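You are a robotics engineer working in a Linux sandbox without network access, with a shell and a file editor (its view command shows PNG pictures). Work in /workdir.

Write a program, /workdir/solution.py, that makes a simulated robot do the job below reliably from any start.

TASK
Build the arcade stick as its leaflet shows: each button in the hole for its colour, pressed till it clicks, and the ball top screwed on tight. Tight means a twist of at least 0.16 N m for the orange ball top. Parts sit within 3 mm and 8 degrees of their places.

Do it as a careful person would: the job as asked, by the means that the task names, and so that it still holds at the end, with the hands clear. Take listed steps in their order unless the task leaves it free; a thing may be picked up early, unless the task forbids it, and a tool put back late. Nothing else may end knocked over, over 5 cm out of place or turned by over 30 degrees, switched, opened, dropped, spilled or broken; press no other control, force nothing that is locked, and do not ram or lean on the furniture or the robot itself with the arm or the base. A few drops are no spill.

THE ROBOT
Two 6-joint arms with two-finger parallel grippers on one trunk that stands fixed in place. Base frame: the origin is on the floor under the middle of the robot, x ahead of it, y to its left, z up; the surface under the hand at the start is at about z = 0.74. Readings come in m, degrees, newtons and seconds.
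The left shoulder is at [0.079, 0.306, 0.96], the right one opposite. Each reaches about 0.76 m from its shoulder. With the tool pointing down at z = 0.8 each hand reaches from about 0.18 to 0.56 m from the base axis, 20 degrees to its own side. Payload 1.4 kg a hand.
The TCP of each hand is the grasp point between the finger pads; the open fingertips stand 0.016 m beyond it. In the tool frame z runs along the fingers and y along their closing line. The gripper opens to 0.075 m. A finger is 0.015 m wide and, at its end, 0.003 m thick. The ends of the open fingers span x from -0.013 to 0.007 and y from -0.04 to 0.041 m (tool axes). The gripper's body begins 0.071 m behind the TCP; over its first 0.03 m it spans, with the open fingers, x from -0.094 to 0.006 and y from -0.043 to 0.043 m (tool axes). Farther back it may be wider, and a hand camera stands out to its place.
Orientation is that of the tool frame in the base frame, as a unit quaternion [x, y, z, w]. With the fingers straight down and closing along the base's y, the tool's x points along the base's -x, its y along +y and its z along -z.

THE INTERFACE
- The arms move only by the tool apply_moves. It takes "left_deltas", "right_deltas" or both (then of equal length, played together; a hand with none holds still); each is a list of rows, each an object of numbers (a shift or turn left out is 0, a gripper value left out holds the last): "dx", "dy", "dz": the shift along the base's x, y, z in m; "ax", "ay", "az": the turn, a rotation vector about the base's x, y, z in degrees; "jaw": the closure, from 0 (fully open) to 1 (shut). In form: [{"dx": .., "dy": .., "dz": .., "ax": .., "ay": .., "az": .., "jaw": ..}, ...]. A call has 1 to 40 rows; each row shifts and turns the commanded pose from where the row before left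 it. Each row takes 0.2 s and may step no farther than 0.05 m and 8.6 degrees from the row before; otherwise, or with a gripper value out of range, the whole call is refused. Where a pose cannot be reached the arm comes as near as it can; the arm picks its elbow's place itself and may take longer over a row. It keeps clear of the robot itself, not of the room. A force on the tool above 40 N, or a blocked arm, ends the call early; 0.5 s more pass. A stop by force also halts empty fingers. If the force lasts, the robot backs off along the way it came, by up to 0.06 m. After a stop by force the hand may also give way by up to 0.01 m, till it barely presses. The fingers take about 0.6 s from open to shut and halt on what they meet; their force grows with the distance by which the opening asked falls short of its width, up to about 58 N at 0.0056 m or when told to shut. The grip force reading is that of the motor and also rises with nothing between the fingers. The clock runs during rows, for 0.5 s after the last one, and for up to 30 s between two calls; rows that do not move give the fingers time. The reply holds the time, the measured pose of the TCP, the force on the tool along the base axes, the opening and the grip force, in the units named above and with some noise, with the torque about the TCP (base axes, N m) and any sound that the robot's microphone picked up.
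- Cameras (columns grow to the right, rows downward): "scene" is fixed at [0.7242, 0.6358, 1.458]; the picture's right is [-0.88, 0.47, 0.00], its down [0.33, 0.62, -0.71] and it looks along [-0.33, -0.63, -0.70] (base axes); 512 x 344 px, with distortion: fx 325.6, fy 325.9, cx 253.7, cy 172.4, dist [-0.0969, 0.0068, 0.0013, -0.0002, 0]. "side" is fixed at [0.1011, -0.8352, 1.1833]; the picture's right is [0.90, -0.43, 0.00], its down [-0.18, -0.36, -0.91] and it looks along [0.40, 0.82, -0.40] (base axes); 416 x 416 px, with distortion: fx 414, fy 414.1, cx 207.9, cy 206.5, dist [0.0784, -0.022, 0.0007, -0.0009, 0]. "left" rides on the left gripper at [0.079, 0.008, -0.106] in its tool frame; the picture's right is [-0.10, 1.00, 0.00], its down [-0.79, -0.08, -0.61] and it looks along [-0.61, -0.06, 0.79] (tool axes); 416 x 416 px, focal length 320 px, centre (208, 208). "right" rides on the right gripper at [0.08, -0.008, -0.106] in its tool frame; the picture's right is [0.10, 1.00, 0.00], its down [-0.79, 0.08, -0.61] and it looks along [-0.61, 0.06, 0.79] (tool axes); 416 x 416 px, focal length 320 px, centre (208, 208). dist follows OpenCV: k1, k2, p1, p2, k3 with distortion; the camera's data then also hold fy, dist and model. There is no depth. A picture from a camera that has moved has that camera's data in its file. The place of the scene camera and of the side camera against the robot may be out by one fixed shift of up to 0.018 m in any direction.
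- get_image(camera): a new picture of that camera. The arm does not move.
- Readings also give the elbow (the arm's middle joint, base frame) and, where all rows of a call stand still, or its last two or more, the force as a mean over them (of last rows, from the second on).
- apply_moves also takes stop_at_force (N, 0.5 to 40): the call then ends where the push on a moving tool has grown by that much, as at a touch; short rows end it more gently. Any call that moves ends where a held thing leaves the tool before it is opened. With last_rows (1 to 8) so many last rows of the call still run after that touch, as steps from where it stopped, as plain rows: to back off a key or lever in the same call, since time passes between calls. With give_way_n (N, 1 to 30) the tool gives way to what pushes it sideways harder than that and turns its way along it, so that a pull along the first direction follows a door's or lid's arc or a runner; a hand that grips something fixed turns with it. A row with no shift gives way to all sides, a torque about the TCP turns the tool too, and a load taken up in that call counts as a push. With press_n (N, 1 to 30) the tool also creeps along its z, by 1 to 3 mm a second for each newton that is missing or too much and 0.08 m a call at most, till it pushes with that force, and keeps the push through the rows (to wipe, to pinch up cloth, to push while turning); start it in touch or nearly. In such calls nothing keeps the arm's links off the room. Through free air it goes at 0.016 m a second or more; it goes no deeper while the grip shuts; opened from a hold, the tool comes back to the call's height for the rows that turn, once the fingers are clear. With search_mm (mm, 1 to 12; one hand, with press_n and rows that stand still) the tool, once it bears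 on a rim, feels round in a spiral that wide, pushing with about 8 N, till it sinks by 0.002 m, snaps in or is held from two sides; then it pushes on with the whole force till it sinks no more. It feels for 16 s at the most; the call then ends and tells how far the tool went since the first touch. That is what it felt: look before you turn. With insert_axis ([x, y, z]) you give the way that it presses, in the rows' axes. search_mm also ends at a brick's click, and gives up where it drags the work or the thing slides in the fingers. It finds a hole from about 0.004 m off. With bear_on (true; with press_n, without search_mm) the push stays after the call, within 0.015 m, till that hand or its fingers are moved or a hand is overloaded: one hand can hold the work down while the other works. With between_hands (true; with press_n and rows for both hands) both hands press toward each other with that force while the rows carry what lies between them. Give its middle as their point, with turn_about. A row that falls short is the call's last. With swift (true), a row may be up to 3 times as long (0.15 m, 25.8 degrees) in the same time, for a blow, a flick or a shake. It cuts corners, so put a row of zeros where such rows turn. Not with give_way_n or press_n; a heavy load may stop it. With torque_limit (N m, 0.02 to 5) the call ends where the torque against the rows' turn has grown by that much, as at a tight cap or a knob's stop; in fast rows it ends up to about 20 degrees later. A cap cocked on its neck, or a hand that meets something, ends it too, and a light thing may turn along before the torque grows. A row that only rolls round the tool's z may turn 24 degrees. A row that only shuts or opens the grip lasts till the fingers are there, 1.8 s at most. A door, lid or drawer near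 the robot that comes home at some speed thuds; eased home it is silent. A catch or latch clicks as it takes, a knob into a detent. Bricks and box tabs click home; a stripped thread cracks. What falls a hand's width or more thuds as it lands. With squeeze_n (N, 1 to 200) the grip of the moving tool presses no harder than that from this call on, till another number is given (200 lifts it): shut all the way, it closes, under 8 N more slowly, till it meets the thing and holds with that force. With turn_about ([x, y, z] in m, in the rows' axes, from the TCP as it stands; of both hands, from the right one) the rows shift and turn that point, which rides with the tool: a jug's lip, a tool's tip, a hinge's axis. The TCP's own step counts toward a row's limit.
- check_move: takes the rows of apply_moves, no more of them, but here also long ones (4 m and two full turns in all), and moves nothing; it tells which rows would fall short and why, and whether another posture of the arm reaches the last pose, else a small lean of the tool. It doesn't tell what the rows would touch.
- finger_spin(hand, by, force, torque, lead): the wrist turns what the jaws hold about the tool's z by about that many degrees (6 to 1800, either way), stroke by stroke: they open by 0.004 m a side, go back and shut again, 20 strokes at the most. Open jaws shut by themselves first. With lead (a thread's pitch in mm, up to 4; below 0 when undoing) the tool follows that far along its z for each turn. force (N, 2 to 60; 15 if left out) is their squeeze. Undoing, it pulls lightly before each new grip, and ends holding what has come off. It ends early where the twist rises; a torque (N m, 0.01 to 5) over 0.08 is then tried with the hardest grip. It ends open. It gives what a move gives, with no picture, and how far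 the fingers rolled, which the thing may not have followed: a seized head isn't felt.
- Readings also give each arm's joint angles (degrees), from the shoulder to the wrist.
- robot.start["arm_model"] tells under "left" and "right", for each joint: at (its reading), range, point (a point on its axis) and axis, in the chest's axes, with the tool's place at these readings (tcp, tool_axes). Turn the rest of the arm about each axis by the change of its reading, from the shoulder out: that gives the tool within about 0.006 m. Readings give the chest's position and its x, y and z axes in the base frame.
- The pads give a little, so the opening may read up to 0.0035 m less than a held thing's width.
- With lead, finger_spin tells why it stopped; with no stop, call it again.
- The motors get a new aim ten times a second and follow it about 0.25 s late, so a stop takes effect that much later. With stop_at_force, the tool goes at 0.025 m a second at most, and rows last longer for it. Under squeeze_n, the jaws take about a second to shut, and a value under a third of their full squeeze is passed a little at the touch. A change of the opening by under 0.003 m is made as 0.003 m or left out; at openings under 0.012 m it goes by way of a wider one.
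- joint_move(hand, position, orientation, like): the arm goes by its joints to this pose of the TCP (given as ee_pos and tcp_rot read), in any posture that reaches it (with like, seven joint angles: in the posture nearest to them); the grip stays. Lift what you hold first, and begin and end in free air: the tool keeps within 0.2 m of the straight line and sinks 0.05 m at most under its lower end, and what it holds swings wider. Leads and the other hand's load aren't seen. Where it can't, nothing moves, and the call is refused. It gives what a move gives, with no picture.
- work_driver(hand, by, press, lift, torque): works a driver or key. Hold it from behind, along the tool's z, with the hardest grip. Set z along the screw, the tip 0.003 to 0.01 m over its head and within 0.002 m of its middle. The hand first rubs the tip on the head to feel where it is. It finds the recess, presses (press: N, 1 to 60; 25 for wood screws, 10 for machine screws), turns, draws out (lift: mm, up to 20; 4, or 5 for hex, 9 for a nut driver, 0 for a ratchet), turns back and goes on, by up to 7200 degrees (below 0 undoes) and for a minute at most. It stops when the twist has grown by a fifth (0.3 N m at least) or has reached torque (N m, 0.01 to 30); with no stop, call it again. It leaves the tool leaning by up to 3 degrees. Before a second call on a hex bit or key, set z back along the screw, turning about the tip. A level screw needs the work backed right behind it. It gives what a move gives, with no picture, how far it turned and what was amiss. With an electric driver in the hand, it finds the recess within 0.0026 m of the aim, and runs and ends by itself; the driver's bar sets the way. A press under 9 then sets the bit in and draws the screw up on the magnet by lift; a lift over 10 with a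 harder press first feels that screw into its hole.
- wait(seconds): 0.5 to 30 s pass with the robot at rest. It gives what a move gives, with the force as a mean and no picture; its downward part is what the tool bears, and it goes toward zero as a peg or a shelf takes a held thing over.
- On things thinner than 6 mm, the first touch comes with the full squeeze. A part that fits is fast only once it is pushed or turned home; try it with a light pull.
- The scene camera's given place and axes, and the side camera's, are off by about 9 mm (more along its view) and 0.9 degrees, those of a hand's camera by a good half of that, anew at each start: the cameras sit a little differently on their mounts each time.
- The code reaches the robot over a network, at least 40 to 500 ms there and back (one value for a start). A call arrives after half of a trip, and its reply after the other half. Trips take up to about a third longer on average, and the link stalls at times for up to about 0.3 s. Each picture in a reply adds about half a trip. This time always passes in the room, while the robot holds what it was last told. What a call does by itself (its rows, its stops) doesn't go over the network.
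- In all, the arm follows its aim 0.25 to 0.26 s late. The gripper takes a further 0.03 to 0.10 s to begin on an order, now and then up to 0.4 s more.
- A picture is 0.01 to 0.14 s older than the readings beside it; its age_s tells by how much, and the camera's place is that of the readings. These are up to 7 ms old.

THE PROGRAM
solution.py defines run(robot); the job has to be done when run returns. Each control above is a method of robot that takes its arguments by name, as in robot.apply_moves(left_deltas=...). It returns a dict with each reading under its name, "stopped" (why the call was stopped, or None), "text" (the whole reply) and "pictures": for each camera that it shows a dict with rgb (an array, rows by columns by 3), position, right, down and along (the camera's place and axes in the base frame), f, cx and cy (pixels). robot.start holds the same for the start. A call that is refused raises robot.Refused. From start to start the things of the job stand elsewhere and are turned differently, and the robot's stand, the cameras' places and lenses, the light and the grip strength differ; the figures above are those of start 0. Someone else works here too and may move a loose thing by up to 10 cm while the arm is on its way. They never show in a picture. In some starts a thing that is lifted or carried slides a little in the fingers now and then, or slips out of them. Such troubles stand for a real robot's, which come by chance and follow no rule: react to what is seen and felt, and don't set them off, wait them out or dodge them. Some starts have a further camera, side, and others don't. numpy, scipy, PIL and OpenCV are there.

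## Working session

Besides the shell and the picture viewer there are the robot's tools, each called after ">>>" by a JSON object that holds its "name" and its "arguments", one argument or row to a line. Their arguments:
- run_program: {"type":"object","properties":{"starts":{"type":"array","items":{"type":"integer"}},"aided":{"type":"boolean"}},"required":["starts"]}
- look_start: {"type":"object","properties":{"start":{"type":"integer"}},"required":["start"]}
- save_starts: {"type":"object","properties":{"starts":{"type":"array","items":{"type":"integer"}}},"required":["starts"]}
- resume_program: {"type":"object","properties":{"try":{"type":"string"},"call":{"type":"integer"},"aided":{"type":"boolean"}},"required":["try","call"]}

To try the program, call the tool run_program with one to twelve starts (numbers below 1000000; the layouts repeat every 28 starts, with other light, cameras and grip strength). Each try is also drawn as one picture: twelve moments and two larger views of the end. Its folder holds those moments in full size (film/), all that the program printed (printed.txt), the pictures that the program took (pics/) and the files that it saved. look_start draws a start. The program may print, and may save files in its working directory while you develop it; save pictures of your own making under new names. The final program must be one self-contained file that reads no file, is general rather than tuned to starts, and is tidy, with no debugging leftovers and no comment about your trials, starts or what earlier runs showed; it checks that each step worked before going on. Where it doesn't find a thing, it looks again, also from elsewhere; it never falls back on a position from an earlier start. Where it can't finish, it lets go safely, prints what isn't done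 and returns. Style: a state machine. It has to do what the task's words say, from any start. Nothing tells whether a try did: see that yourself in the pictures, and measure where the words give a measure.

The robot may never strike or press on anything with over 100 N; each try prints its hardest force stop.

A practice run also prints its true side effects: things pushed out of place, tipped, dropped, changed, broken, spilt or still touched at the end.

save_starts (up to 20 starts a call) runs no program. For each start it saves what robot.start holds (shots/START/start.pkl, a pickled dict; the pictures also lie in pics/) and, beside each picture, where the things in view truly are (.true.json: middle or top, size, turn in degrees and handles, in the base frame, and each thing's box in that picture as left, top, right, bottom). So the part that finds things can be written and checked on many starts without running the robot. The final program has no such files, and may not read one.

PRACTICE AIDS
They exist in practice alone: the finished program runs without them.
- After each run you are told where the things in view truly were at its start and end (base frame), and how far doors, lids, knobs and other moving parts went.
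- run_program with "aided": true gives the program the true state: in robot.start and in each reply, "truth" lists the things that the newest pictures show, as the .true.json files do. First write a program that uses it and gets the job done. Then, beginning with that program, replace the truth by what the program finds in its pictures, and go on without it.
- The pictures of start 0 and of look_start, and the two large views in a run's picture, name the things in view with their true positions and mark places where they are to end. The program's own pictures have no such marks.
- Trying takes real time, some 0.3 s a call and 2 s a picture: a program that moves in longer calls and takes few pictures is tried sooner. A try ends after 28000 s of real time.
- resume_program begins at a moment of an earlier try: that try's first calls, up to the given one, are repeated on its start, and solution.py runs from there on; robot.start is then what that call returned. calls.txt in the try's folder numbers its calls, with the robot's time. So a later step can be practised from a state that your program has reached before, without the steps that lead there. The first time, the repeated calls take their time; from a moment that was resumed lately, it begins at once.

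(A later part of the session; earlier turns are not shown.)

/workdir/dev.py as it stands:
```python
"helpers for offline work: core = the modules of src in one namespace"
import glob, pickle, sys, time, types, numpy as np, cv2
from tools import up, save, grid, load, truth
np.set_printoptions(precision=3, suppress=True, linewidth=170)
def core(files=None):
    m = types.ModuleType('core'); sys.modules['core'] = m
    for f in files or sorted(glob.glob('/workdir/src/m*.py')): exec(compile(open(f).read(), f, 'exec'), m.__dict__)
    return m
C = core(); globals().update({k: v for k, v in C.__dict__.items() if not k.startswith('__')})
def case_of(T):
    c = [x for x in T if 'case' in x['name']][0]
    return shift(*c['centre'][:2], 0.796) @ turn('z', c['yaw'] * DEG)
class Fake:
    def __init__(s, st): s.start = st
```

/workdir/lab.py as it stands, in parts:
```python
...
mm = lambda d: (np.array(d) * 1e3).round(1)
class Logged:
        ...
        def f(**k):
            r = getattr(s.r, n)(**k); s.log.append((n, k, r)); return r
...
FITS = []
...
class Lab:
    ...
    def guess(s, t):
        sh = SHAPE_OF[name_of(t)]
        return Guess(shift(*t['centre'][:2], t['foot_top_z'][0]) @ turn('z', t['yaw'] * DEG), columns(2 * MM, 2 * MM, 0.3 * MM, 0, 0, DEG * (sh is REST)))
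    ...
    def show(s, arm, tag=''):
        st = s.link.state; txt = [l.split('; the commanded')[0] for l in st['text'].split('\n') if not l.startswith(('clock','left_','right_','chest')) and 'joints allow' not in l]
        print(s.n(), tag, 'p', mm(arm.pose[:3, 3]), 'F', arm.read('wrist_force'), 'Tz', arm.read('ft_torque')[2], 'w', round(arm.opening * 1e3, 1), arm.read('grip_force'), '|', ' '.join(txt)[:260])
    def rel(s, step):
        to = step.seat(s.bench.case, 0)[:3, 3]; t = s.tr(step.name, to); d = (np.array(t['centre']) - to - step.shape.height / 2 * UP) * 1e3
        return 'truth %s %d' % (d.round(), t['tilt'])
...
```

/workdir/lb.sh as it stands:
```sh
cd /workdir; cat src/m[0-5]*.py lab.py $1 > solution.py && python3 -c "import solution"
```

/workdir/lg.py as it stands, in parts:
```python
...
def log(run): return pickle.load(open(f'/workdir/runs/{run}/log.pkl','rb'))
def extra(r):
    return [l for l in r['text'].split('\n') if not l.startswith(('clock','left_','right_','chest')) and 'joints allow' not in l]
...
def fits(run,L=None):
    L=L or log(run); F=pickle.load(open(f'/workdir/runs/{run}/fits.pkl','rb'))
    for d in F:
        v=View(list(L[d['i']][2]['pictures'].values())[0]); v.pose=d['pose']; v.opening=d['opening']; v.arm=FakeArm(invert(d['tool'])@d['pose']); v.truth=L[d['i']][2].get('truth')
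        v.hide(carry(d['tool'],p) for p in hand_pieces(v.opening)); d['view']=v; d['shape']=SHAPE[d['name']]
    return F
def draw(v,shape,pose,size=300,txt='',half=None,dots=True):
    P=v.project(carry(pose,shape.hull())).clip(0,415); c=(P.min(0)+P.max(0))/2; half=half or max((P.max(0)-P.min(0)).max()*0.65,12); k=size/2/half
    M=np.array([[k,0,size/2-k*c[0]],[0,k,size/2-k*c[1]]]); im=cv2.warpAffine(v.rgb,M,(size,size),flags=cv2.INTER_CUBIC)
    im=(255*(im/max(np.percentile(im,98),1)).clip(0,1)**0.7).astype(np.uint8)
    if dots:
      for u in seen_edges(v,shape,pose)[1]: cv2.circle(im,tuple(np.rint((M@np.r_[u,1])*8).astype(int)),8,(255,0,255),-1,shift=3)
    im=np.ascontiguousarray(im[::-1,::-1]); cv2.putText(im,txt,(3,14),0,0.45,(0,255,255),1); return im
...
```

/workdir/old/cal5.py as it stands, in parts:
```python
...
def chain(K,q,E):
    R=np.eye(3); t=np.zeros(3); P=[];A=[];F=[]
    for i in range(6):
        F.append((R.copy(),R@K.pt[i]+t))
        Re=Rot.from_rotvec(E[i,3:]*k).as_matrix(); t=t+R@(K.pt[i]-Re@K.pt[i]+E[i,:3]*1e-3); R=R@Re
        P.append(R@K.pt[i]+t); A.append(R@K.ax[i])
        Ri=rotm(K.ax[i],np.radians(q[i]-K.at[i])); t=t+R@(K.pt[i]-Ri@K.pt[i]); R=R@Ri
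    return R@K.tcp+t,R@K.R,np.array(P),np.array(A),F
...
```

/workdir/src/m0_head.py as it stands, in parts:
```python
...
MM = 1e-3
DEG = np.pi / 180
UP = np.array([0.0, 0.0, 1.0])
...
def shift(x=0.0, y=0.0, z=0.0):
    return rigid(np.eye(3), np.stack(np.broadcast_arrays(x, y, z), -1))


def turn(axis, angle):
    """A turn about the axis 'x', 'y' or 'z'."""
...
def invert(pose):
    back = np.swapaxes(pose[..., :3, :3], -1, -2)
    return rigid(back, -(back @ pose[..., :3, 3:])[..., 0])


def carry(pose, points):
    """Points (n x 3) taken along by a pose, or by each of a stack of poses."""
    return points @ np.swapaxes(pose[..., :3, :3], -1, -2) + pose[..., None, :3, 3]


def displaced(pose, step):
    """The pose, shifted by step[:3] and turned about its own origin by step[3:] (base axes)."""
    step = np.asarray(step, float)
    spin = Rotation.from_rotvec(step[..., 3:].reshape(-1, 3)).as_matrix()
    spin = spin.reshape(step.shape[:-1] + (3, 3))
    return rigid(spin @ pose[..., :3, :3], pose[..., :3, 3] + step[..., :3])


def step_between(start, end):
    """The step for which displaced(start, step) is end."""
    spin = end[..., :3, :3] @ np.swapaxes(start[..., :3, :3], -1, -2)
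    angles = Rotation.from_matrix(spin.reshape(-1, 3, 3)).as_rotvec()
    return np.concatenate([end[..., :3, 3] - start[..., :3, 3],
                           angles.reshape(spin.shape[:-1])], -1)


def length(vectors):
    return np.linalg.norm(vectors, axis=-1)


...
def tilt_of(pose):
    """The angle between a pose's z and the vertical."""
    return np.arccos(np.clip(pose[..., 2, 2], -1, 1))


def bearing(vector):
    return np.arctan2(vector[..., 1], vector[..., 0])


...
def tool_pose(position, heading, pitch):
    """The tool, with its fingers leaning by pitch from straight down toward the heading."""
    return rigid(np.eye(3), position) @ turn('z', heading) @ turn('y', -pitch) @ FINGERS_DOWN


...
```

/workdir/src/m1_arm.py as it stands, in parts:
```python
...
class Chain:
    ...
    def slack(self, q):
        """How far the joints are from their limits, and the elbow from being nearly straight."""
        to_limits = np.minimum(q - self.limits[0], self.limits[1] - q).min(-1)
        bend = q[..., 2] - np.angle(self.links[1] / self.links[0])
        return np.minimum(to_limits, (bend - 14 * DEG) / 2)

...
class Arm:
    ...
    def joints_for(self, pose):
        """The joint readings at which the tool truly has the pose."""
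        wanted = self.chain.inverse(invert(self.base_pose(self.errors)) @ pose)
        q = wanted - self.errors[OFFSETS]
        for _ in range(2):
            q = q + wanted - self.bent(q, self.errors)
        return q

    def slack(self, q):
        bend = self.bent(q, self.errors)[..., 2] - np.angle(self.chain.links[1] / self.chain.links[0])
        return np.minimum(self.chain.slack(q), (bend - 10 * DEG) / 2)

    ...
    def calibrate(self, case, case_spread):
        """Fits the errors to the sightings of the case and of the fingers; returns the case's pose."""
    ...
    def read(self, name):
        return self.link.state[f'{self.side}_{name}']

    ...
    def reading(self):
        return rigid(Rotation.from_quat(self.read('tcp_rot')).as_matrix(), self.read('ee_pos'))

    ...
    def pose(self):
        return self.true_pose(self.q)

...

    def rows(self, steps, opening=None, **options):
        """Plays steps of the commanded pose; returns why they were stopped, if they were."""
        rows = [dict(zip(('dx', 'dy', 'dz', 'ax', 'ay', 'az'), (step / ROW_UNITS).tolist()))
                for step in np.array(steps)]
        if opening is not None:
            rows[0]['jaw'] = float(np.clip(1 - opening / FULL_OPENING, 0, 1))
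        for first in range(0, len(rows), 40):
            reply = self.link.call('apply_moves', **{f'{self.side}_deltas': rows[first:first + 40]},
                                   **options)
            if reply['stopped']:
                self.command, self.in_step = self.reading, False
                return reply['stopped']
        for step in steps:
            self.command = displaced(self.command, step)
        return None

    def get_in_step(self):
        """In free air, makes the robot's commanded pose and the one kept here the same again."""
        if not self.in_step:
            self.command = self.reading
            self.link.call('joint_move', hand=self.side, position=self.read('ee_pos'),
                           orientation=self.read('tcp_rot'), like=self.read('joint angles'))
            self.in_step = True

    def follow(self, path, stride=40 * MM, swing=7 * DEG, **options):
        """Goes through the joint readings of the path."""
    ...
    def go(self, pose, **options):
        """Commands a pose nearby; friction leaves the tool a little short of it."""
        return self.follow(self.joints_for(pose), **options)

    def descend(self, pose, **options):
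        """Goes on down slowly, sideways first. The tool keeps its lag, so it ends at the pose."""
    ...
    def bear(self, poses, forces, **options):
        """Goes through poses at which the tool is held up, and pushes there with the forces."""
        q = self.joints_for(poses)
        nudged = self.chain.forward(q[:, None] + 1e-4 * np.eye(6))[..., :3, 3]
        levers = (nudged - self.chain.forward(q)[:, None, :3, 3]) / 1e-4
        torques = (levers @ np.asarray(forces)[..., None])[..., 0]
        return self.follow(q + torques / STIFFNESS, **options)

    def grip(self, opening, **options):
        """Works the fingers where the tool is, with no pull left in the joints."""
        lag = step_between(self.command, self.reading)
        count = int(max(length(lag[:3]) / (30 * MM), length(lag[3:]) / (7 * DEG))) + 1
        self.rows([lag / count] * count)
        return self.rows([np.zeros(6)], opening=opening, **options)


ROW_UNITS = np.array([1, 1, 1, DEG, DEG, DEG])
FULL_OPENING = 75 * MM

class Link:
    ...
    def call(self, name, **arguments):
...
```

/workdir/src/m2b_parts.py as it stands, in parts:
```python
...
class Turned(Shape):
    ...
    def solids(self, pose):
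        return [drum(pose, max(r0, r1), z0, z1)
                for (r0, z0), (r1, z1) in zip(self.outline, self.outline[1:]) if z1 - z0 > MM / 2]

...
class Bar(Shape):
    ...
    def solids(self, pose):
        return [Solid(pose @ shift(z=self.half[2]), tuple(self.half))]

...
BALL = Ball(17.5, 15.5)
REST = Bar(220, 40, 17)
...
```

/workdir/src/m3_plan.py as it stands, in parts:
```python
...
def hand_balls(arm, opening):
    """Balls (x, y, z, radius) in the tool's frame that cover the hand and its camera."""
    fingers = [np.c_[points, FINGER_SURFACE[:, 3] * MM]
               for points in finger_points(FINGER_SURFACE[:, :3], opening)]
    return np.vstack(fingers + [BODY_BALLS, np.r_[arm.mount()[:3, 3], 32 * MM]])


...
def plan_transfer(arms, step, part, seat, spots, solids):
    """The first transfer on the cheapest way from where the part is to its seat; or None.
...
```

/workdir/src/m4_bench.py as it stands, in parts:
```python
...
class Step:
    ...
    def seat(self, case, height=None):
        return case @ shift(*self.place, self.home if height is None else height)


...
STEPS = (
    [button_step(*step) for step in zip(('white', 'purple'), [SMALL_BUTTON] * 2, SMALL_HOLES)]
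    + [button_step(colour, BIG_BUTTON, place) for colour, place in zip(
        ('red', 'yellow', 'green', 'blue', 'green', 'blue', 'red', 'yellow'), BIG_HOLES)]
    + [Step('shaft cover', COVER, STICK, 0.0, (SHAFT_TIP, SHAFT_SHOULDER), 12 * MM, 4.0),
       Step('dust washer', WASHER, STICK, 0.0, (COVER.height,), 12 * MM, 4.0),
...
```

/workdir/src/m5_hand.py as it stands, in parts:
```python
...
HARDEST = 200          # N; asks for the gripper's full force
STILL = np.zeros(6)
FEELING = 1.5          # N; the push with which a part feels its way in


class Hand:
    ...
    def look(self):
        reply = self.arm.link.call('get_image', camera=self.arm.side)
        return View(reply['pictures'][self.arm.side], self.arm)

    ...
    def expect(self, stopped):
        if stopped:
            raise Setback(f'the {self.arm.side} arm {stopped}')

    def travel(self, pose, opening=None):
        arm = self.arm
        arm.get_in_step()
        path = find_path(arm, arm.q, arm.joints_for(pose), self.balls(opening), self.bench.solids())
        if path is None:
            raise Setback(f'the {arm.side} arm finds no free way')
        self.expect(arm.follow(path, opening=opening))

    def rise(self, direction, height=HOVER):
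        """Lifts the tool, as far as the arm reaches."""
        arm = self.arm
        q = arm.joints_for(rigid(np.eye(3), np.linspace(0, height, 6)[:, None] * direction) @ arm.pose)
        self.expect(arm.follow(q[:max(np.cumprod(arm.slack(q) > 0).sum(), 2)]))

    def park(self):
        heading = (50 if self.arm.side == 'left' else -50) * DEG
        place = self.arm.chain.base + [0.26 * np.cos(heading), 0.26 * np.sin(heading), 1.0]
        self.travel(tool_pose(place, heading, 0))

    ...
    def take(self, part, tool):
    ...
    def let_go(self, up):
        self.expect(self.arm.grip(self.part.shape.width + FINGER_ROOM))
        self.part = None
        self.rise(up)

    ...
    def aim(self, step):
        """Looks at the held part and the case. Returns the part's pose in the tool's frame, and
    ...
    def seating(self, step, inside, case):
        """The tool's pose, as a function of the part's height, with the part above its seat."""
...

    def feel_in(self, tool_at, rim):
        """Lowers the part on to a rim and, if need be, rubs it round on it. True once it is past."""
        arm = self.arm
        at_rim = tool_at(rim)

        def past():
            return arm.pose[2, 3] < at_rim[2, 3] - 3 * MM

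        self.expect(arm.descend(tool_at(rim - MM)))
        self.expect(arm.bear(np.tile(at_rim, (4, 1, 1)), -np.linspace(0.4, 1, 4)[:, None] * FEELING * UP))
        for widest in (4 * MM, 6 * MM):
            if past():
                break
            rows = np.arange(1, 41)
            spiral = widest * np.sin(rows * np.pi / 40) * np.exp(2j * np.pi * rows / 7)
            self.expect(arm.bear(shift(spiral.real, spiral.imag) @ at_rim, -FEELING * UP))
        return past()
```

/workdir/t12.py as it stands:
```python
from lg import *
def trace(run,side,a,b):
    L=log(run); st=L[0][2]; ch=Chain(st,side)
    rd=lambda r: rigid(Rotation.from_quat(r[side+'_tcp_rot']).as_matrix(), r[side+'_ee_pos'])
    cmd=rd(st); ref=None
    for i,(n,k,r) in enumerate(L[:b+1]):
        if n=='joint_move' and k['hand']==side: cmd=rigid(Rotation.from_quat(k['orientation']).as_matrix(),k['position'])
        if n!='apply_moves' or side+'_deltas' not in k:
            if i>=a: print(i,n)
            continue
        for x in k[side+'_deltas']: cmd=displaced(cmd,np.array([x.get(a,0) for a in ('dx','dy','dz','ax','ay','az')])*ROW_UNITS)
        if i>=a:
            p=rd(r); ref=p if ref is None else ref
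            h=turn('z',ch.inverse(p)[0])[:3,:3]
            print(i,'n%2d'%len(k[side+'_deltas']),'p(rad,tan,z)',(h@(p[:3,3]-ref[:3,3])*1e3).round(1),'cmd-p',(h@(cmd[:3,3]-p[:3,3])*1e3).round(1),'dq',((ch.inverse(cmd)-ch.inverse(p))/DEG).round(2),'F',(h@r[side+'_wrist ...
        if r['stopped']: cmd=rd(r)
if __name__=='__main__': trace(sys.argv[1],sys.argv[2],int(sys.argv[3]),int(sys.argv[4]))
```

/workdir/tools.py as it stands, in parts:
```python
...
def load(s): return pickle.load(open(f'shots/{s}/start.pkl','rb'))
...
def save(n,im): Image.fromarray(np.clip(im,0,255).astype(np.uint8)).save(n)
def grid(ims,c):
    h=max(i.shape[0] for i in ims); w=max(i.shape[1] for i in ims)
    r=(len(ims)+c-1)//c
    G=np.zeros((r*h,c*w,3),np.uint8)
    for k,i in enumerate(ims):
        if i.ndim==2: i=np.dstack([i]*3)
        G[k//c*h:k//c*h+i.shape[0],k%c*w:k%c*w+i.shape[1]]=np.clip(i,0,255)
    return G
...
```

View /workdir/v/a.png

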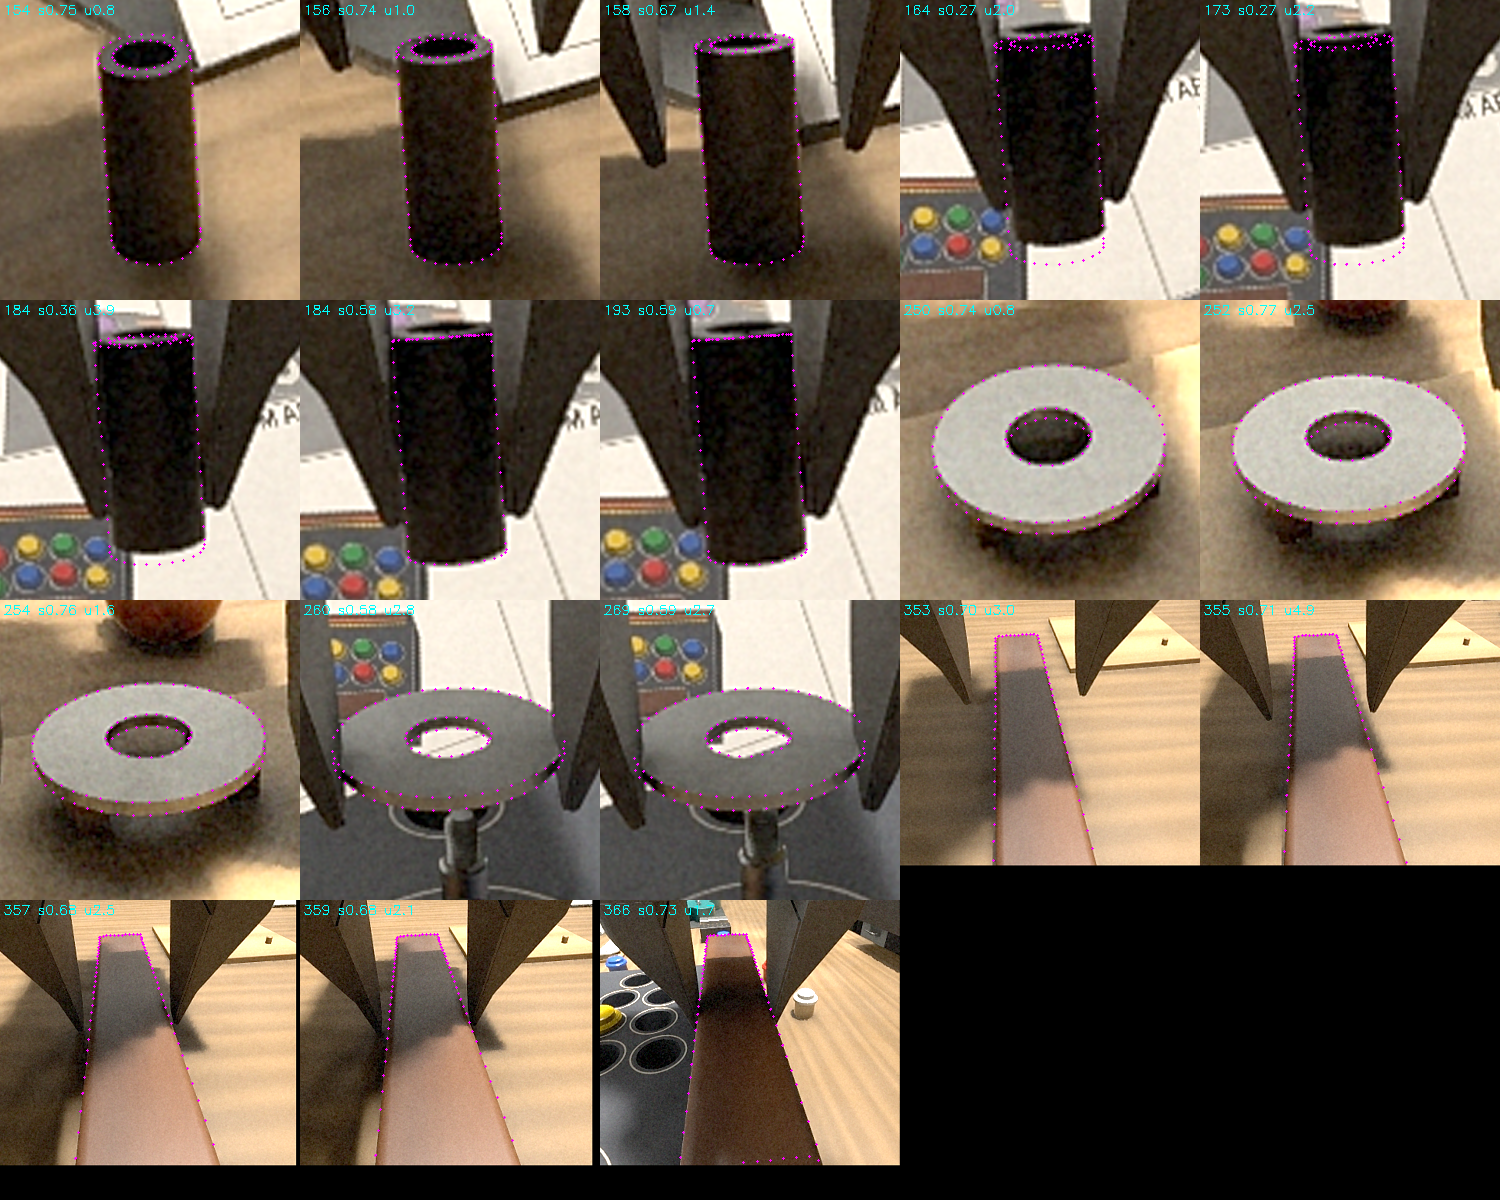

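```bash
cd /workdir && python3 - <<'E'
import re
p='src/m1_arm.py'; s=open(p).read()
old=s[s.index("    def rows(self"):s.index("    def get_in_step")]
new='''    def rows(self, steps, opening=None, **options):
        """Plays steps of the commanded pose; returns why they were stopped, if they were.

        The robot rounds each row, so what is lost in one is made up in the next.
        """
        rows, wanted, command = [], self.command, self.command
        for step in steps:
            wanted = displaced(wanted, step)
            row = np.rint(step_between(command, wanted) / ROW_UNITS / ROW_GRAIN) * ROW_GRAIN
            command = displaced(command, row * ROW_UNITS)
            rows.append(dict(zip(('dx', 'dy', 'dz', 'ax', 'ay', 'az'), row.round(4).tolist())))
        if opening is not None:
            rows[0]['jaw'] = float(np.clip(1 - opening / FULL_OPENING, 0, 1))
        for first in range(0, len(rows), 40):
            reply = self.link.call('apply_moves', **{f'{self.side}_deltas': rows[first:first + 40]},
                                   **options)
            if reply['stopped']:
                self.command, self.in_step = self.reading, False
                return reply['stopped']
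        self.command = command
        return None

'''
s=s.replace(old,new).replace("FULL_OPENING = 75","ROW_GRAIN = np.repeat([1e-4, 0.01], 3)\nFULL_OPENING = 75")
open(p,'w').write(s)
p='src/m3_plan.py'; s=open(p).read(); s=s.replace("32 * MM]])","22 * MM]])"); open(p,'w').write(s)
p='src/m5_hand.py'; s=open(p).read()
s=s[:s.index("    def feel_in")]+'''    def feel_in(self, tool_at, rim):
        """Lowers the part on to a rim and, if need be, rubs it about on it. True once it is past."""
        arm = self.arm
        rows = np.arange(1, 41)
        for widest in (0, 3, 4.5, 6):
            if widest:
                rosette = widest * MM * np.sin(rows * np.pi / 4) * np.exp(1j * (rows * 0.16 + widest))
                self.expect(arm.bear(shift(rosette.real, rosette.imag) @ tool_at(rim), -FEELING * UP))
            self.expect(arm.descend(tool_at(rim - PROBE)))
            if arm.pose[2, 3] < tool_at(rim - PROBE / 2)[2, 3]:
                return True
        return False

'''
s=s.replace("STILL = np.zeros(6)\n","STILL = np.zeros(6)\nPROBE = 8 * MM         # how far a part is sent past a rim, to tell whether it follows\n")
open(p,'w').write(s)
E
cat > e9.py <<'E'
def experiment(L):
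    B = L.bench; H = L.hands['left']; arm = H.arm; L.hands['right'].park(); L.calibrate(H)
    rng = np.random.default_rng(0)
    def fetch(step):
        part = min((p for p in B.loose if p.name == step.name), key=lambda p: length(p.guess.pose[:3, 3] - arm.chain.base))
        tr = plan_transfer([arm], step, part.guess.pose, step.seat(B.case, step.release), [], B.solids(part))
        H.take(part, tr.take); g = invert(tr.bring) @ step.seat(B.case, step.release)
        print(L.n(), step.name, 'lean %.0f' % (180 - tilt_of(tr.take) / DEG), 'w', mm(arm.opening), 'inside', mm(carry(H.part.guess.pose, step.shape.middle[None])[0]), [round(f['score'], 2) for f in FITS[-3:]])
        return tr
    def trials(step, tr, offs):
        top = step.rims[0]
        for k, r in enumerate(offs):
            H.travel(shift(z=top + 0.025 - step.release) @ tr.bring); arm.descend(shift(z=top + 0.012 - step.release) @ tr.bring)
            inside, case = H.aim(step); off = r * MM * np.exp(1j * rng.uniform(0, 6.3)); at = H.seating(step, inside, shift(off.real, off.imag) @ case)
            o = '%d off %s s%.2f/%.1f' % (L.n(), mm([off.real, off.imag]), FITS[-1]['score'], FITS[-1]['surprise'])
            for rim in step.rims:
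                n = L.n(); ok = H.feel_in(at, rim); d = (arm.pose @ inside)[:3, 3] - step.seat(case, 0)[:3, 3]
                o += ' | %s %d %s' % (ok, (L.n() - n) // 2, mm(d))
                if not ok: break
            H.look(); print(o, L.rel(step))
            if k < len(offs) - 1: arm.go(at(top + 0.015), stride=0.004)
        return at
    st = STEPS[10]; tr = fetch(st); at = trials(st, tr, [0, 0, 0, 1, 2, 2, 3, 3, 0]); arm.descend(at(st.release)); H.let_go(UP); B.fitted.append(st); H.look(); print(L.rel(st))
    st = STEPS[11]; tr = fetch(st); at = trials(st, tr, [0, 0, 0, 1, 1, 2, 2, 3, 3, 0]); arm.descend(at(st.release)); H.let_go(UP); B.fitted.append(st); H.look(); print(L.rel(st))
    st = STEPS[13]; tr = fetch(st); at = trials(st, tr, [0, 0, 1, 2, 3, 0]); H.let_go(UP); H.look(); print(L.rel(st))
    st = STEPS[12]; tr = fetch(st); at = trials(st, tr, [0])
    mid = carry(arm.pose @ H.part.guess.pose, BALL.middle[None])[0]; head = bearing(mid - arm.chain.base)
    arm.grip(0.06); H.part = None; H.look(); print(L.rel(st))
    T = lambda a: tool_pose(mid, head + a * DEG, 28 * DEG) @ shift(z=-0.007)
    A = [a for a in range(-80, 81, 4) if arm.slack(arm.joints_for(T(a))) > 2 * DEG]; print(A[0], A[-1])
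    arm.follow(arm.joints_for(np.array([T(0)])))
    for k in range(40):
        arm.follow(arm.joints_for(np.array([T(a) for a in (A[len(A) // 2:] if k == 0 else A)[::2] + A[-1:]])), swing=8.2 * DEG)
        arm.rows([STILL], opening=0, squeeze_n=10); L.show(arm, 'shut') if k < 2 else 0
        stop = arm.follow(arm.joints_for(np.array([T(a) for a in A[::-1]])), torque_limit=0.2); L.show(arm, 'turned')
        arm.rows([STILL], opening=0.06)
        if k % 3 == 0 or stop: H.look(); t = L.tr(st.name, mid); print(L.rel(st), t['yaw'])
        if stop and k > 3: break
    H.rise(UP)
E
sh lb.sh e9.py
```

```text
(no output)
```

>>> {"name": "run_program", "arguments": {
  "starts": [0],
  "aided": true
}}

```text
start 0: the program ran to its end; ended at 914 s after 376 calls; force stops 0; side effects: none; picture: runs/019_start0/film.png
truly, at the start (base frame, m): grey arcade stick case middle [0.509, -0.104, 0.789], turned -93.0 degrees; black shaft cover middle [0.661, 0.073, 0.755], turned -107.0 degrees; white dust washer middle [0.583, 0.175, 0.755], turned -90.0 degrees; wooden palm rest middle [0.439, 0.281, 0.748], turned -1.0 degrees; red arcade button middle [0.356, -0.301, 0.756], turned 46.0 degrees; yellow arcade button middle [0.593, 0.372, 0.756], turned -7.0 degrees; green arcade button middle [0.417, -0.379, 0.756], turned -136.0 degrees; blue arcade button middle [0.417, -0.476, 0.756], turned 83.0 degrees; green arcade button middle [0.295, 0.099, 0.756], turned -25.0 degrees; blue arcade button middle [0.604, -0.377, 0.756], turned -157.0 degrees; red arcade button middle [0.512, -0.377, 0.756], turned -20.0 degrees; yellow arcade button middle [0.398, 0.125, 0.756], turned -175.0 degrees; small white arcade button middle [0.344, -0.201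, 0.756], turned 179.0 degrees; small purple arcade button middle [0.748, 0.136, 0.756], turned -99.0 degrees; orange ball top middle [0.664, 0.144, 0.756], turned -2.0 degrees; black pickup middle [0.43, -0.54, 0.757], turned -90.0 degrees
truly, at the end (base frame, m): grey arcade stick case middle [0.509, -0.104, 0.789], turned -93.0 degrees; black shaft cover middle [0.528, -0.01, 0.811], turned -123.0 degrees; white dust washer middle [0.528, -0.01, 0.797], turned -86.0 degrees; wooden palm rest middle [0.436, -0.094, 0.811], turned -93.0 degrees; red arcade button middle [0.356, -0.301, 0.756], turned 46.0 degrees; yellow arcade button middle [0.593, 0.372, 0.756], turned -7.0 degrees; green arcade button middle [0.417, -0.379, 0.756], turned -136.0 degrees; blue arcade button middle [0.417, -0.476, 0.756], turned 83.0 degrees; green arcade button middle [0.295, 0.099, 0.756], turned -25.0 degrees; blue arcade button middle [0.604, -0.377, 0.756], turned -157.0 degrees; red arcade button middle [0.512, -0.377, 0.756], turned -20.0 degrees; yellow arcade button middle [0.398, 0.125, 0.756], turned -175.0 degrees; small white arcade button middle [0.344, -0.201, 0.756], turned 179.0 degrees; small purple arcade button middle [0.748, 0.136, 0.756], turned -99.0 degrees; orange ball top middle [0.529, -0.01, 0.845], turned -6.0 degrees; lever parts board middle [0.555, 0.175, 0.747], turned -90.0 degrees
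ruth [-0. -3. 31.] 1
163 off [0.9 1.8] s0.54/1.9 | True 1 [-0.2  2.8 22.1] truth [-2. -0. 23.] 0
171 off [ 2.  -2.2] s0.56/1.9 | False 3 [ 2.4 -3.  29.7] truth [ 1. -4. 31.] 1
183 off [-2.9 -0.8] s0.58/1.8 | False 3 [-2.2 -1.3 29.7] truth [-2. -1. 31.] 1
195 off [-0.  0.] s0.57/2.1 | True 3 [-0.9  0.6 23.8] truth [-1.  1. 25.] 0
truth [-1. -0. -0.] 0
217 palm rest lean 20 w 39.4 inside [-19.8  -0.   17.4] [0.69, 0.67, 0.67]
221 off [-0.  0.] s0.78/1.2 | False 3 [-0.5 -0.5  2.2] truth [-1.  5.  7.] 0
233 off [0. 0.] s0.78/1.3 | False 3 [ 0.7 -0.8  2.6] truth [1. 5. 7.] 0
245 off [0.7 0.7] s0.78/1.3 | False 3 [ 0.8 -1.2  2.8] truth [-0.  5.  6.] 0
257 off [-0.9 -1.8] s0.79/1.1 | True 3 [ 0.1 -1.1  1.5] truth [-1.  3.  7.] 0
269 off [-1.8 -2.4] s0.78/1.2 | True 2 [-1.8 -2.2  1.9] truth [-2.  4.  7.] 0
279 off [ 0. -0.] s0.77/1.3 | False 3 [ 0.6 -1.   2. ] truth [1. 6. 6.] 0
truth [1. 6. 6.] 0
302 ball top lean 35 w 32.0 inside [-0.5 -0.   9.1] [0.56, 0.55, 0.57]
305 off [-0.  0.] s0.63/1.8 | True 1 [-0.2  0.  35.3] truth [-0. -0. 36.] 0
truth [-0. -0. 36.] 0
-52 52
315 shut p [526.2 -11.4 852.5] F [-2.1, 1.1, 0.5] Tz 0.01 w 33.5 7.2 | 
316 turned p [529.8  -6.2 851.9] F [-2.0, 0.7, 0.8] Tz 0.05 w 33.5 7.3 | 
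truth [-0. -0. 35.] 0 -121.0
320 shut p [526.4 -10.6 854. ] F [-1.4, 0.9, 0.1] Tz 0.0 w 33.3 14.0 | 
321 turned p [529.9  -5.4 853.2] F [-2.9, 0.3, 0.2] Tz 0.08 w 33.3 13.3 | 
325 turned p [529.9  -5.5 850.9] F [-1.8, 0.5, 0.0] Tz 0.06 w 33.1 12.9 | 
329 turned p [529.8  -5.4 852.9] F [-2.7, 1.6, 0.6] Tz 0.06 w 32.8 12.0 | 
truth [-0. -0. 35.] 0 -71.0
334 turned p [529.4  -6.7 851.2] F [2.3, -1.3, -0.4] Tz 0.0 w 33.7 10.8 | 
338 turned p [529.7  -5.4 850.8] F [-0.4, 0.3, 0.0] Tz 0.04 w 32.9 8.0 | 
342 turned p [529.3  -6.8 853.9] F [-2.0, 1.3, 0.6] Tz 0.04 w 33.1 13.7 | 
truth [-0. -0. 34.] 0 -21.0
347 turned p [529.8  -4.6 850.1] F [-2.6, 1.6, 0.3] Tz 0.0 w 33.5 7.1 | 
351 turned p [529.8  -4.5 850.2] F [-2.4, 1.3, 1.0] Tz 0.01 w 33.7 6.0 | 
355 turned p [528.9  -7.1 854.6] F [-4.1, 1.3, -0.1] Tz 0.05 w 33.1 12.3 | 
truth [-0. -0. 33.] 0 30.0
360 turned p [528.9  -6.1 849.8] F [-3.3, 1.5, -0.1] Tz 0.1 w 32.9 10.9 | 
364 turned p [529.9  -5.7 850.3] F [2.1, -1.7, 0.3] Tz 0.08 w 33.7 10.1 | 
368 turned p [529.5  -5.6 851.6] F [-1.6, 1.4, 0.4] Tz 0.03 w 32.9 8.0 | 
truth [-0. -0. 32.] 0 82.0
373 turned p [529.5  -4.7 853.4] F [0.6, -1.3, 1.2] Tz -0.11 w 32.8 9.8 | stopped in row 27 (left hand): the torque grew by the amount asked
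truth [-0. -0. 32.] 0 -6.0
```

```bash
cd /workdir && head -32 runs/019_start0/printed.txt; ls runs/019_start0; python3 -c "
from lg import *
L=log('019_start0')
print([t for t in L[-2][2]['truth'] if 'ball' in t['name'] or 'case' in t['name'] or 'palm' in t['name']]); print(L[373][2]['text'])
import collections
print(collections.Counter(l[:90] for x in L[1:] for l in extra(x[2])).most_common(12))"
```

```text
cal left [1.4 1.6 1.1 1.7 1.1 1.8 1.7 1.3] [-0.1 -0.  -0.1  1.7 -0.7 -4.1]
27 shaft cover lean 40 w 13.0 inside [-0.4 -0.   9.4] [0.73, 0.75, 0.68]
30 off [ 0. -0.] s0.58/2.4 | True 0 [-0.3 -1.2 34.1] | True 0 [ 0.8  0.1 25.3] truth [-0. -1. 25.] 0
37 off [-0.  0.] s0.57/2.3 | True 0 [-0.1 -0.3 34.9] | True 0 [ 0.8  0.5 25.6] truth [-0. -1. 26.] 0
44 off [0. 0.] s0.56/2.3 | True 0 [-0.6 -1.2 37.1] | True 0 [ 0.5 -0.4 24.6] truth [-0. -0. 25.] 0
51 off [1.  0.1] s0.59/2.3 | True 0 [ 1.5 -0.5 37.8] | True 0 [ 1.5  0.  24.9] truth [-0. -1. 25.] 0
58 off [ 0.8 -1.8] s0.58/2.3 | True 0 [ 1.  -2.4 37.1] | True 0 [ 0.1 -2.2 23.8] truth [-0. -1. 24.] 0
65 off [ 1.7 -1. ] s0.56/2.3 | True 0 [ 1.9 -0.6 34.5] | True 0 [ 0.5 -0.5 21.8] truth [-0. -0. 22.] 1
72 off [-2.3 -1.9] s0.57/2.4 | False 3 [ 0.5 -3.4 41.1] truth [-1. -4. 41.] 1
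84 off [-0.3 -3. ] s0.56/2.3 | True 0 [ 0.4 -2.  34.1] | True 1 [-0.7 -1.4 23.4] truth [-0. -0. 23.] 1
93 off [ 0. -0.] s0.57/2.3 | True 0 [ 0.9 -0.5 37.1] | True 0 [ 0.4 -0.2 25. ] truth [-0. -0. 25.] 0
truth [-0. -0. -1.] 0
110 dust washer lean 25 w 39.1 inside [ 0.2 -0.  11.9] [0.8, 0.75, 0.77]
113 off [0. 0.] s0.58/1.1 | True 0 [ 0.5 -0.4 26.2] truth [-0. -0. 27.] 0
119 off [0. 0.] s0.54/0.9 | True 0 [ 0.9 -0.3 26.3] truth [-0. -1. 27.] 0
125 off [0. 0.] s0.56/0.9 | True 2 [-0.6  0.9 20.8] truth [-1.  1. 22.] 0
135 off [ 0.6 -0.8] s0.56/0.9 | True 1 [-0.8  0.8 21.8] truth [-2. -0. 22.] 0
143 off [1.  0.2] s0.53/0.9 | True 1 [-0.6  1.  21.3] truth [-1.  1. 22.] 1
151 off [-0.2 -2. ] s0.55/1.7 | False 3 [ 0.8 -2.3 30.1] truth [-0. -3. 31.] 1
163 off [0.9 1.8] s0.54/1.9 | True 1 [-0.2  2.8 22.1] truth [-2. -0. 23.] 0
171 off [ 2.  -2.2] s0.56/1.9 | False 3 [ 2.4 -3.  29.7] truth [ 1. -4. 31.] 1
183 off [-2.9 -0.8] s0.58/1.8 | False 3 [-2.2 -1.3 29.7] truth [-2. -1. 31.] 1
195 off [-0.  0.] s0.57/2.1 | True 3 [-0.9  0.6 23.8] truth [-1.  1. 25.] 0
truth [-1. -0. -0.] 0
217 palm rest lean 20 w 39.4 inside [-19.8  -0.   17.4] [0.69, 0.67, 0.67]
221 off [-0.  0.] s0.78/1.2 | False 3 [-0.5 -0.5  2.2] truth [-1.  5.  7.] 0
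233 off [0. 0.] s0.78/1.3 | False 3 [ 0.7 -0.8  2.6] truth [1. 5. 7.] 0
245 off [0.7 0.7] s0.78/1.3 | False 3 [ 0.8 -1.2  2.8] truth [-0.  5.  6.] 0
257 off [-0.9 -1.8] s0.79/1.1 | True 3 [ 0.1 -1.1  1.5] truth [-1.  3.  7.] 0
269 off [-1.8 -2.4] s0.78/1.2 | True 2 [-1.8 -2.2  1.9] truth [-2.  4.  7.] 0
279 off [ 0. -0.] s0.77/1.3 | False 3 [ 0.6 -1.   2. ] truth [1. 6. 6.] 0
truth [1. 6. 6.] 0
calls.txt
film
film.png
fits.pkl
log.pkl
pics
printed.txt
solution.py
[{'name': 'grey arcade stick case', 'centre': [0.509, -0.104, 0.789], 'size': [0.3, 0.2, 0.098], 'yaw': -93.0, 'tilt': 0, 'foot_top_z': [0.74, 0.838]}, {'name': 'wooden palm rest', 'centre': [0.436, -0.094, 0.811], 'size': [0.22, 0.04, 0.017], 'yaw': -93.0, 'tilt': 0, 'foot_top_z': [0.803, 0.82]}, {'name': 'orange ball top', 'centre': [0.529, -0.01, 0.845], 'size': [0.034, 0.034, 0.033], 'yaw': -6.0, 'tilt': 0, 'foot_top_z': [0.828, 0.861]}]
clock: 911.9
left_ee_pos: [0.5253, -0.0078, 0.8583]
left_tcp_rot: [0.606, 0.756, -0.16, 0.19]
left_wrist_force: [0.6, -1.3, 1.2]
left_ft_torque: [0.01, 0.02, -0.11]
left_gripper_width: 0.0328
left_grip_force: 9.8
left_joint angles: [30.2, 62.0, 0.0, 39.3, 58.7, 68.8, -43.5]
left_elbow: [0.2789, 0.173, 1.084]
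right_ee_pos: [0.2285, -0.4987, 1.002]
right_tcp_rot: [0.422, 0.907, -0.004, -0.005]
right_wrist_force: [0.9, -0.1, -0.3]
right_ft_torque: [0.02, -0.01, 0.02]
right_gripper_width: 0.0751
right_grip_force: 0.1
right_joint angles: [-49.3, 7.5, 0.0, 91.7, 81.1, 90.7, 0.5]
right_elbow: [0.095, -0.341, 1.2221]
left joints allow a turn about the tool's z of: [70.0, -30.0]
chest position: [-0.0001, 0.0, 0.9599]
chest axes: [[1.0, 0.0, 0.0], [0.0, 1.0, 0.0], [0.0, 0.0, 1.0]]
stopped in row 27 (left hand): the torque grew by the amount asked; the commanded pose is now the measured one
[('taken', 82), ('stopped in row 27 (left hand): the torque grew by the amount asked; the commanded pose is ', 1)]
```

View /workdir/runs/019_start0/film.png

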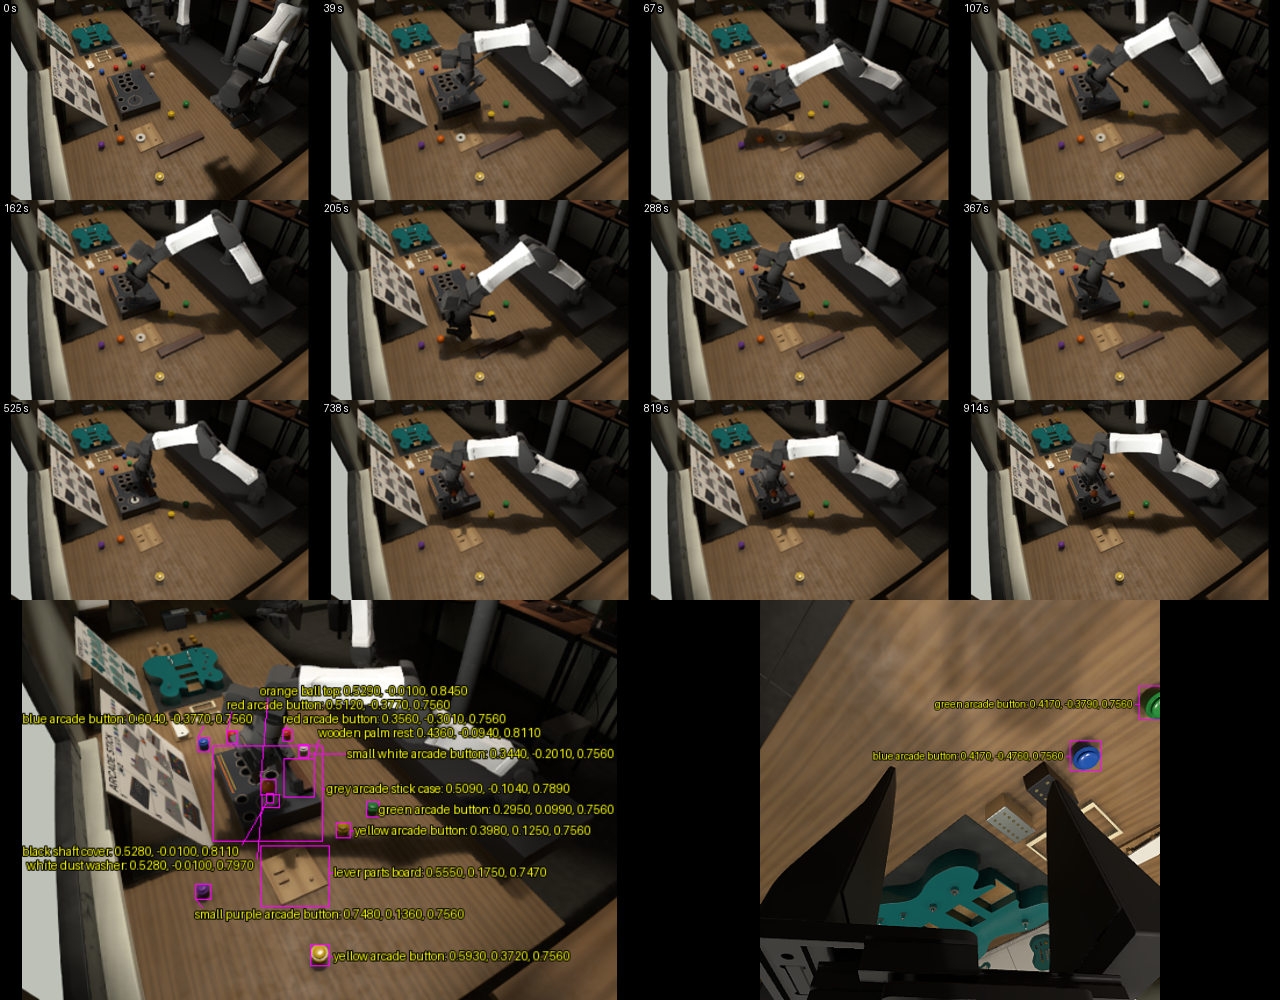

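```bash
cd /workdir && python3 -c "
from lg import *
F=[d for d in fits('019_start0') if d['name']=='palm rest']; ims=[]
T=shift(0.439,0.281,0.74)@turn('z',-1*DEG)
for d in F[:4]: print(d['i'],(step_between(T,d['fit'])[:3]*1e3).round(1),(step_between(T,d['seen'])[:3]*1e3).round(1),(step_between(T,d['guess'][0])[:3]*1e3).round(1), (np.linalg.norm(d['guess'][1],axis=1)*1e3).round(1))
for d in (F[0],F[2]): ims.append(draw(d['view'],REST,T,800,half=208))
save('v/a.png',grid(ims,2))
W=pickle.load(open('W.pkl','rb')); print(type(W),len(W)); w=W[0] if isinstance(W,list) else W; print(type(w), w.keys() if hasattr(w,'keys') else '')"; ls old old/*; cat t10.py t8.py
```

```text
210 [ 4.1  1.7 -3. ] [ 5.7  1.6 -4.6] [0. 0. 0.] [ 3.2  2.3  1.   0.   0.  17.5]
212 [ 6.4  0.8 -4.5] [ 7.6  0.8 -5.4] [ 4.1  1.7 -3. ] [1.1 0.5 0.8 0.  0.  1. ]
214 [ 7.6  0.2 -4.7] [ 8.3  0.2 -5.2] [ 6.4  0.8 -4.5] [0.9 0.4 0.6 0.  0.  0.7]
221 [  -4.  -382.9   78.4] [  -4.  -383.3   78.1] [  -4.  -382.    78.3] [ 0.3  0.9  0.7 17.4  8.8  8.7]
<class 'list'> 284
<class 'dict'> dict_keys(['run', 'rgb', 'h', 'R', 'c', 'T', 'Rc', 'cc'])
old/CAL.pkl
old/CAL2.pkl
old/cal.py
old/cal2.py
old/cal3.py
old/cal4.py
old/cal5.py
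old/cal6.py
old/cal7.py
old/cal8.py
old/e1.py
old/e2.py
old/e3.py
old/e4.py
old/e5.py
old/fits.pkl
old/fits2.pkl
old/kin.py
old/mosaic.npy
old/rings.npy
old/rings0.npy
old/t2.py
old/t3.py
old/t4.py
old/x1.py
old/x2.py
old/x3.py
old/x4.py
old/xlib.py

old:
CAL.pkl
CAL2.pkl
cal.py
cal2.py
cal3.py
cal4.py
cal5.py
cal6.py
cal7.py
cal8.py
e1.py
e2.py
e3.py
e4.py
e5.py
fits.pkl
fits2.pkl
kin.py
mosaic.npy
rings.npy
rings0.npy
src1
t2.py
t3.py
t4.py
x1.py
x2.py
x3.py
x4.py
xlib.py

old/src1:
m0_head.py
m1_arm.py
m2_see.py
m2b_parts.py
m3_plan.py
from lg import *
from t9 import alltruth
W=pickle.load(open('W.pkl','rb')); ims=[]
def mk(w):
    v=View(dict(rgb=w['rgb'],f=320.2,cx=208,cy=208,right=w['R'][:,0],down=w['R'][:,1],along=w['R'][:,2],position=w['c'])); return v
for name in ('palm','washer'):
  L=[]
  for w in W:
    v=mk(w)
    for t in w['T']:
        if name in t['name']:
            p=v.project(np.array(t['centre'])); d=length(t['centre']-v.eye)
            if 70<p[0]<346 and 30<p[1]<200: L.append((d,p,v,w['run']))
  L.sort(key=lambda x:x[0]); print(len(L))
  for d,p,v,r in L[:12:3]:
    k=400/(0.27 if name=='palm' else 0.19)/320*d; M=np.array([[k,0,200-k*p[0]],[0,k,200-k*p[1]]]); im=cv2.warpAffine(v.rgb,M,(400,400),flags=cv2.INTER_CUBIC)
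    ims.append((255*(im/np.percentile(im,99)).clip(0,1)**0.8)[::-1,::-1])
save('v/a.png',grid(ims,4))
from t6 import *
D=pickle.load(open('runs/014_start0/press.pkl','rb')); ch=Chain(log('014_start0')[0][2],'right')
E=[];Tq=[]
for pitch,dh,k,cmd,rd,ja,F,T,mF in D:
    q=ch.inverse(rd); qc=ch.inverse(cmd); J=jac(ch,q); tau=J.T@np.r_[mF,T]; E.append(q-qc); Tq.append(tau)
    if k%3==2: print(pitch,k,((q-qc)/DEG).round(2),tau.round(2),mF,T)
E=np.array(E);Tq=np.array(Tq)
for j in range(5):
    c=np.polyfit(E[:,j],Tq[:,j],1); print(j+1,c,(Tq[:,j]-np.polyval(c,E[:,j])).std(), abs(Tq[:,j]).max())
```

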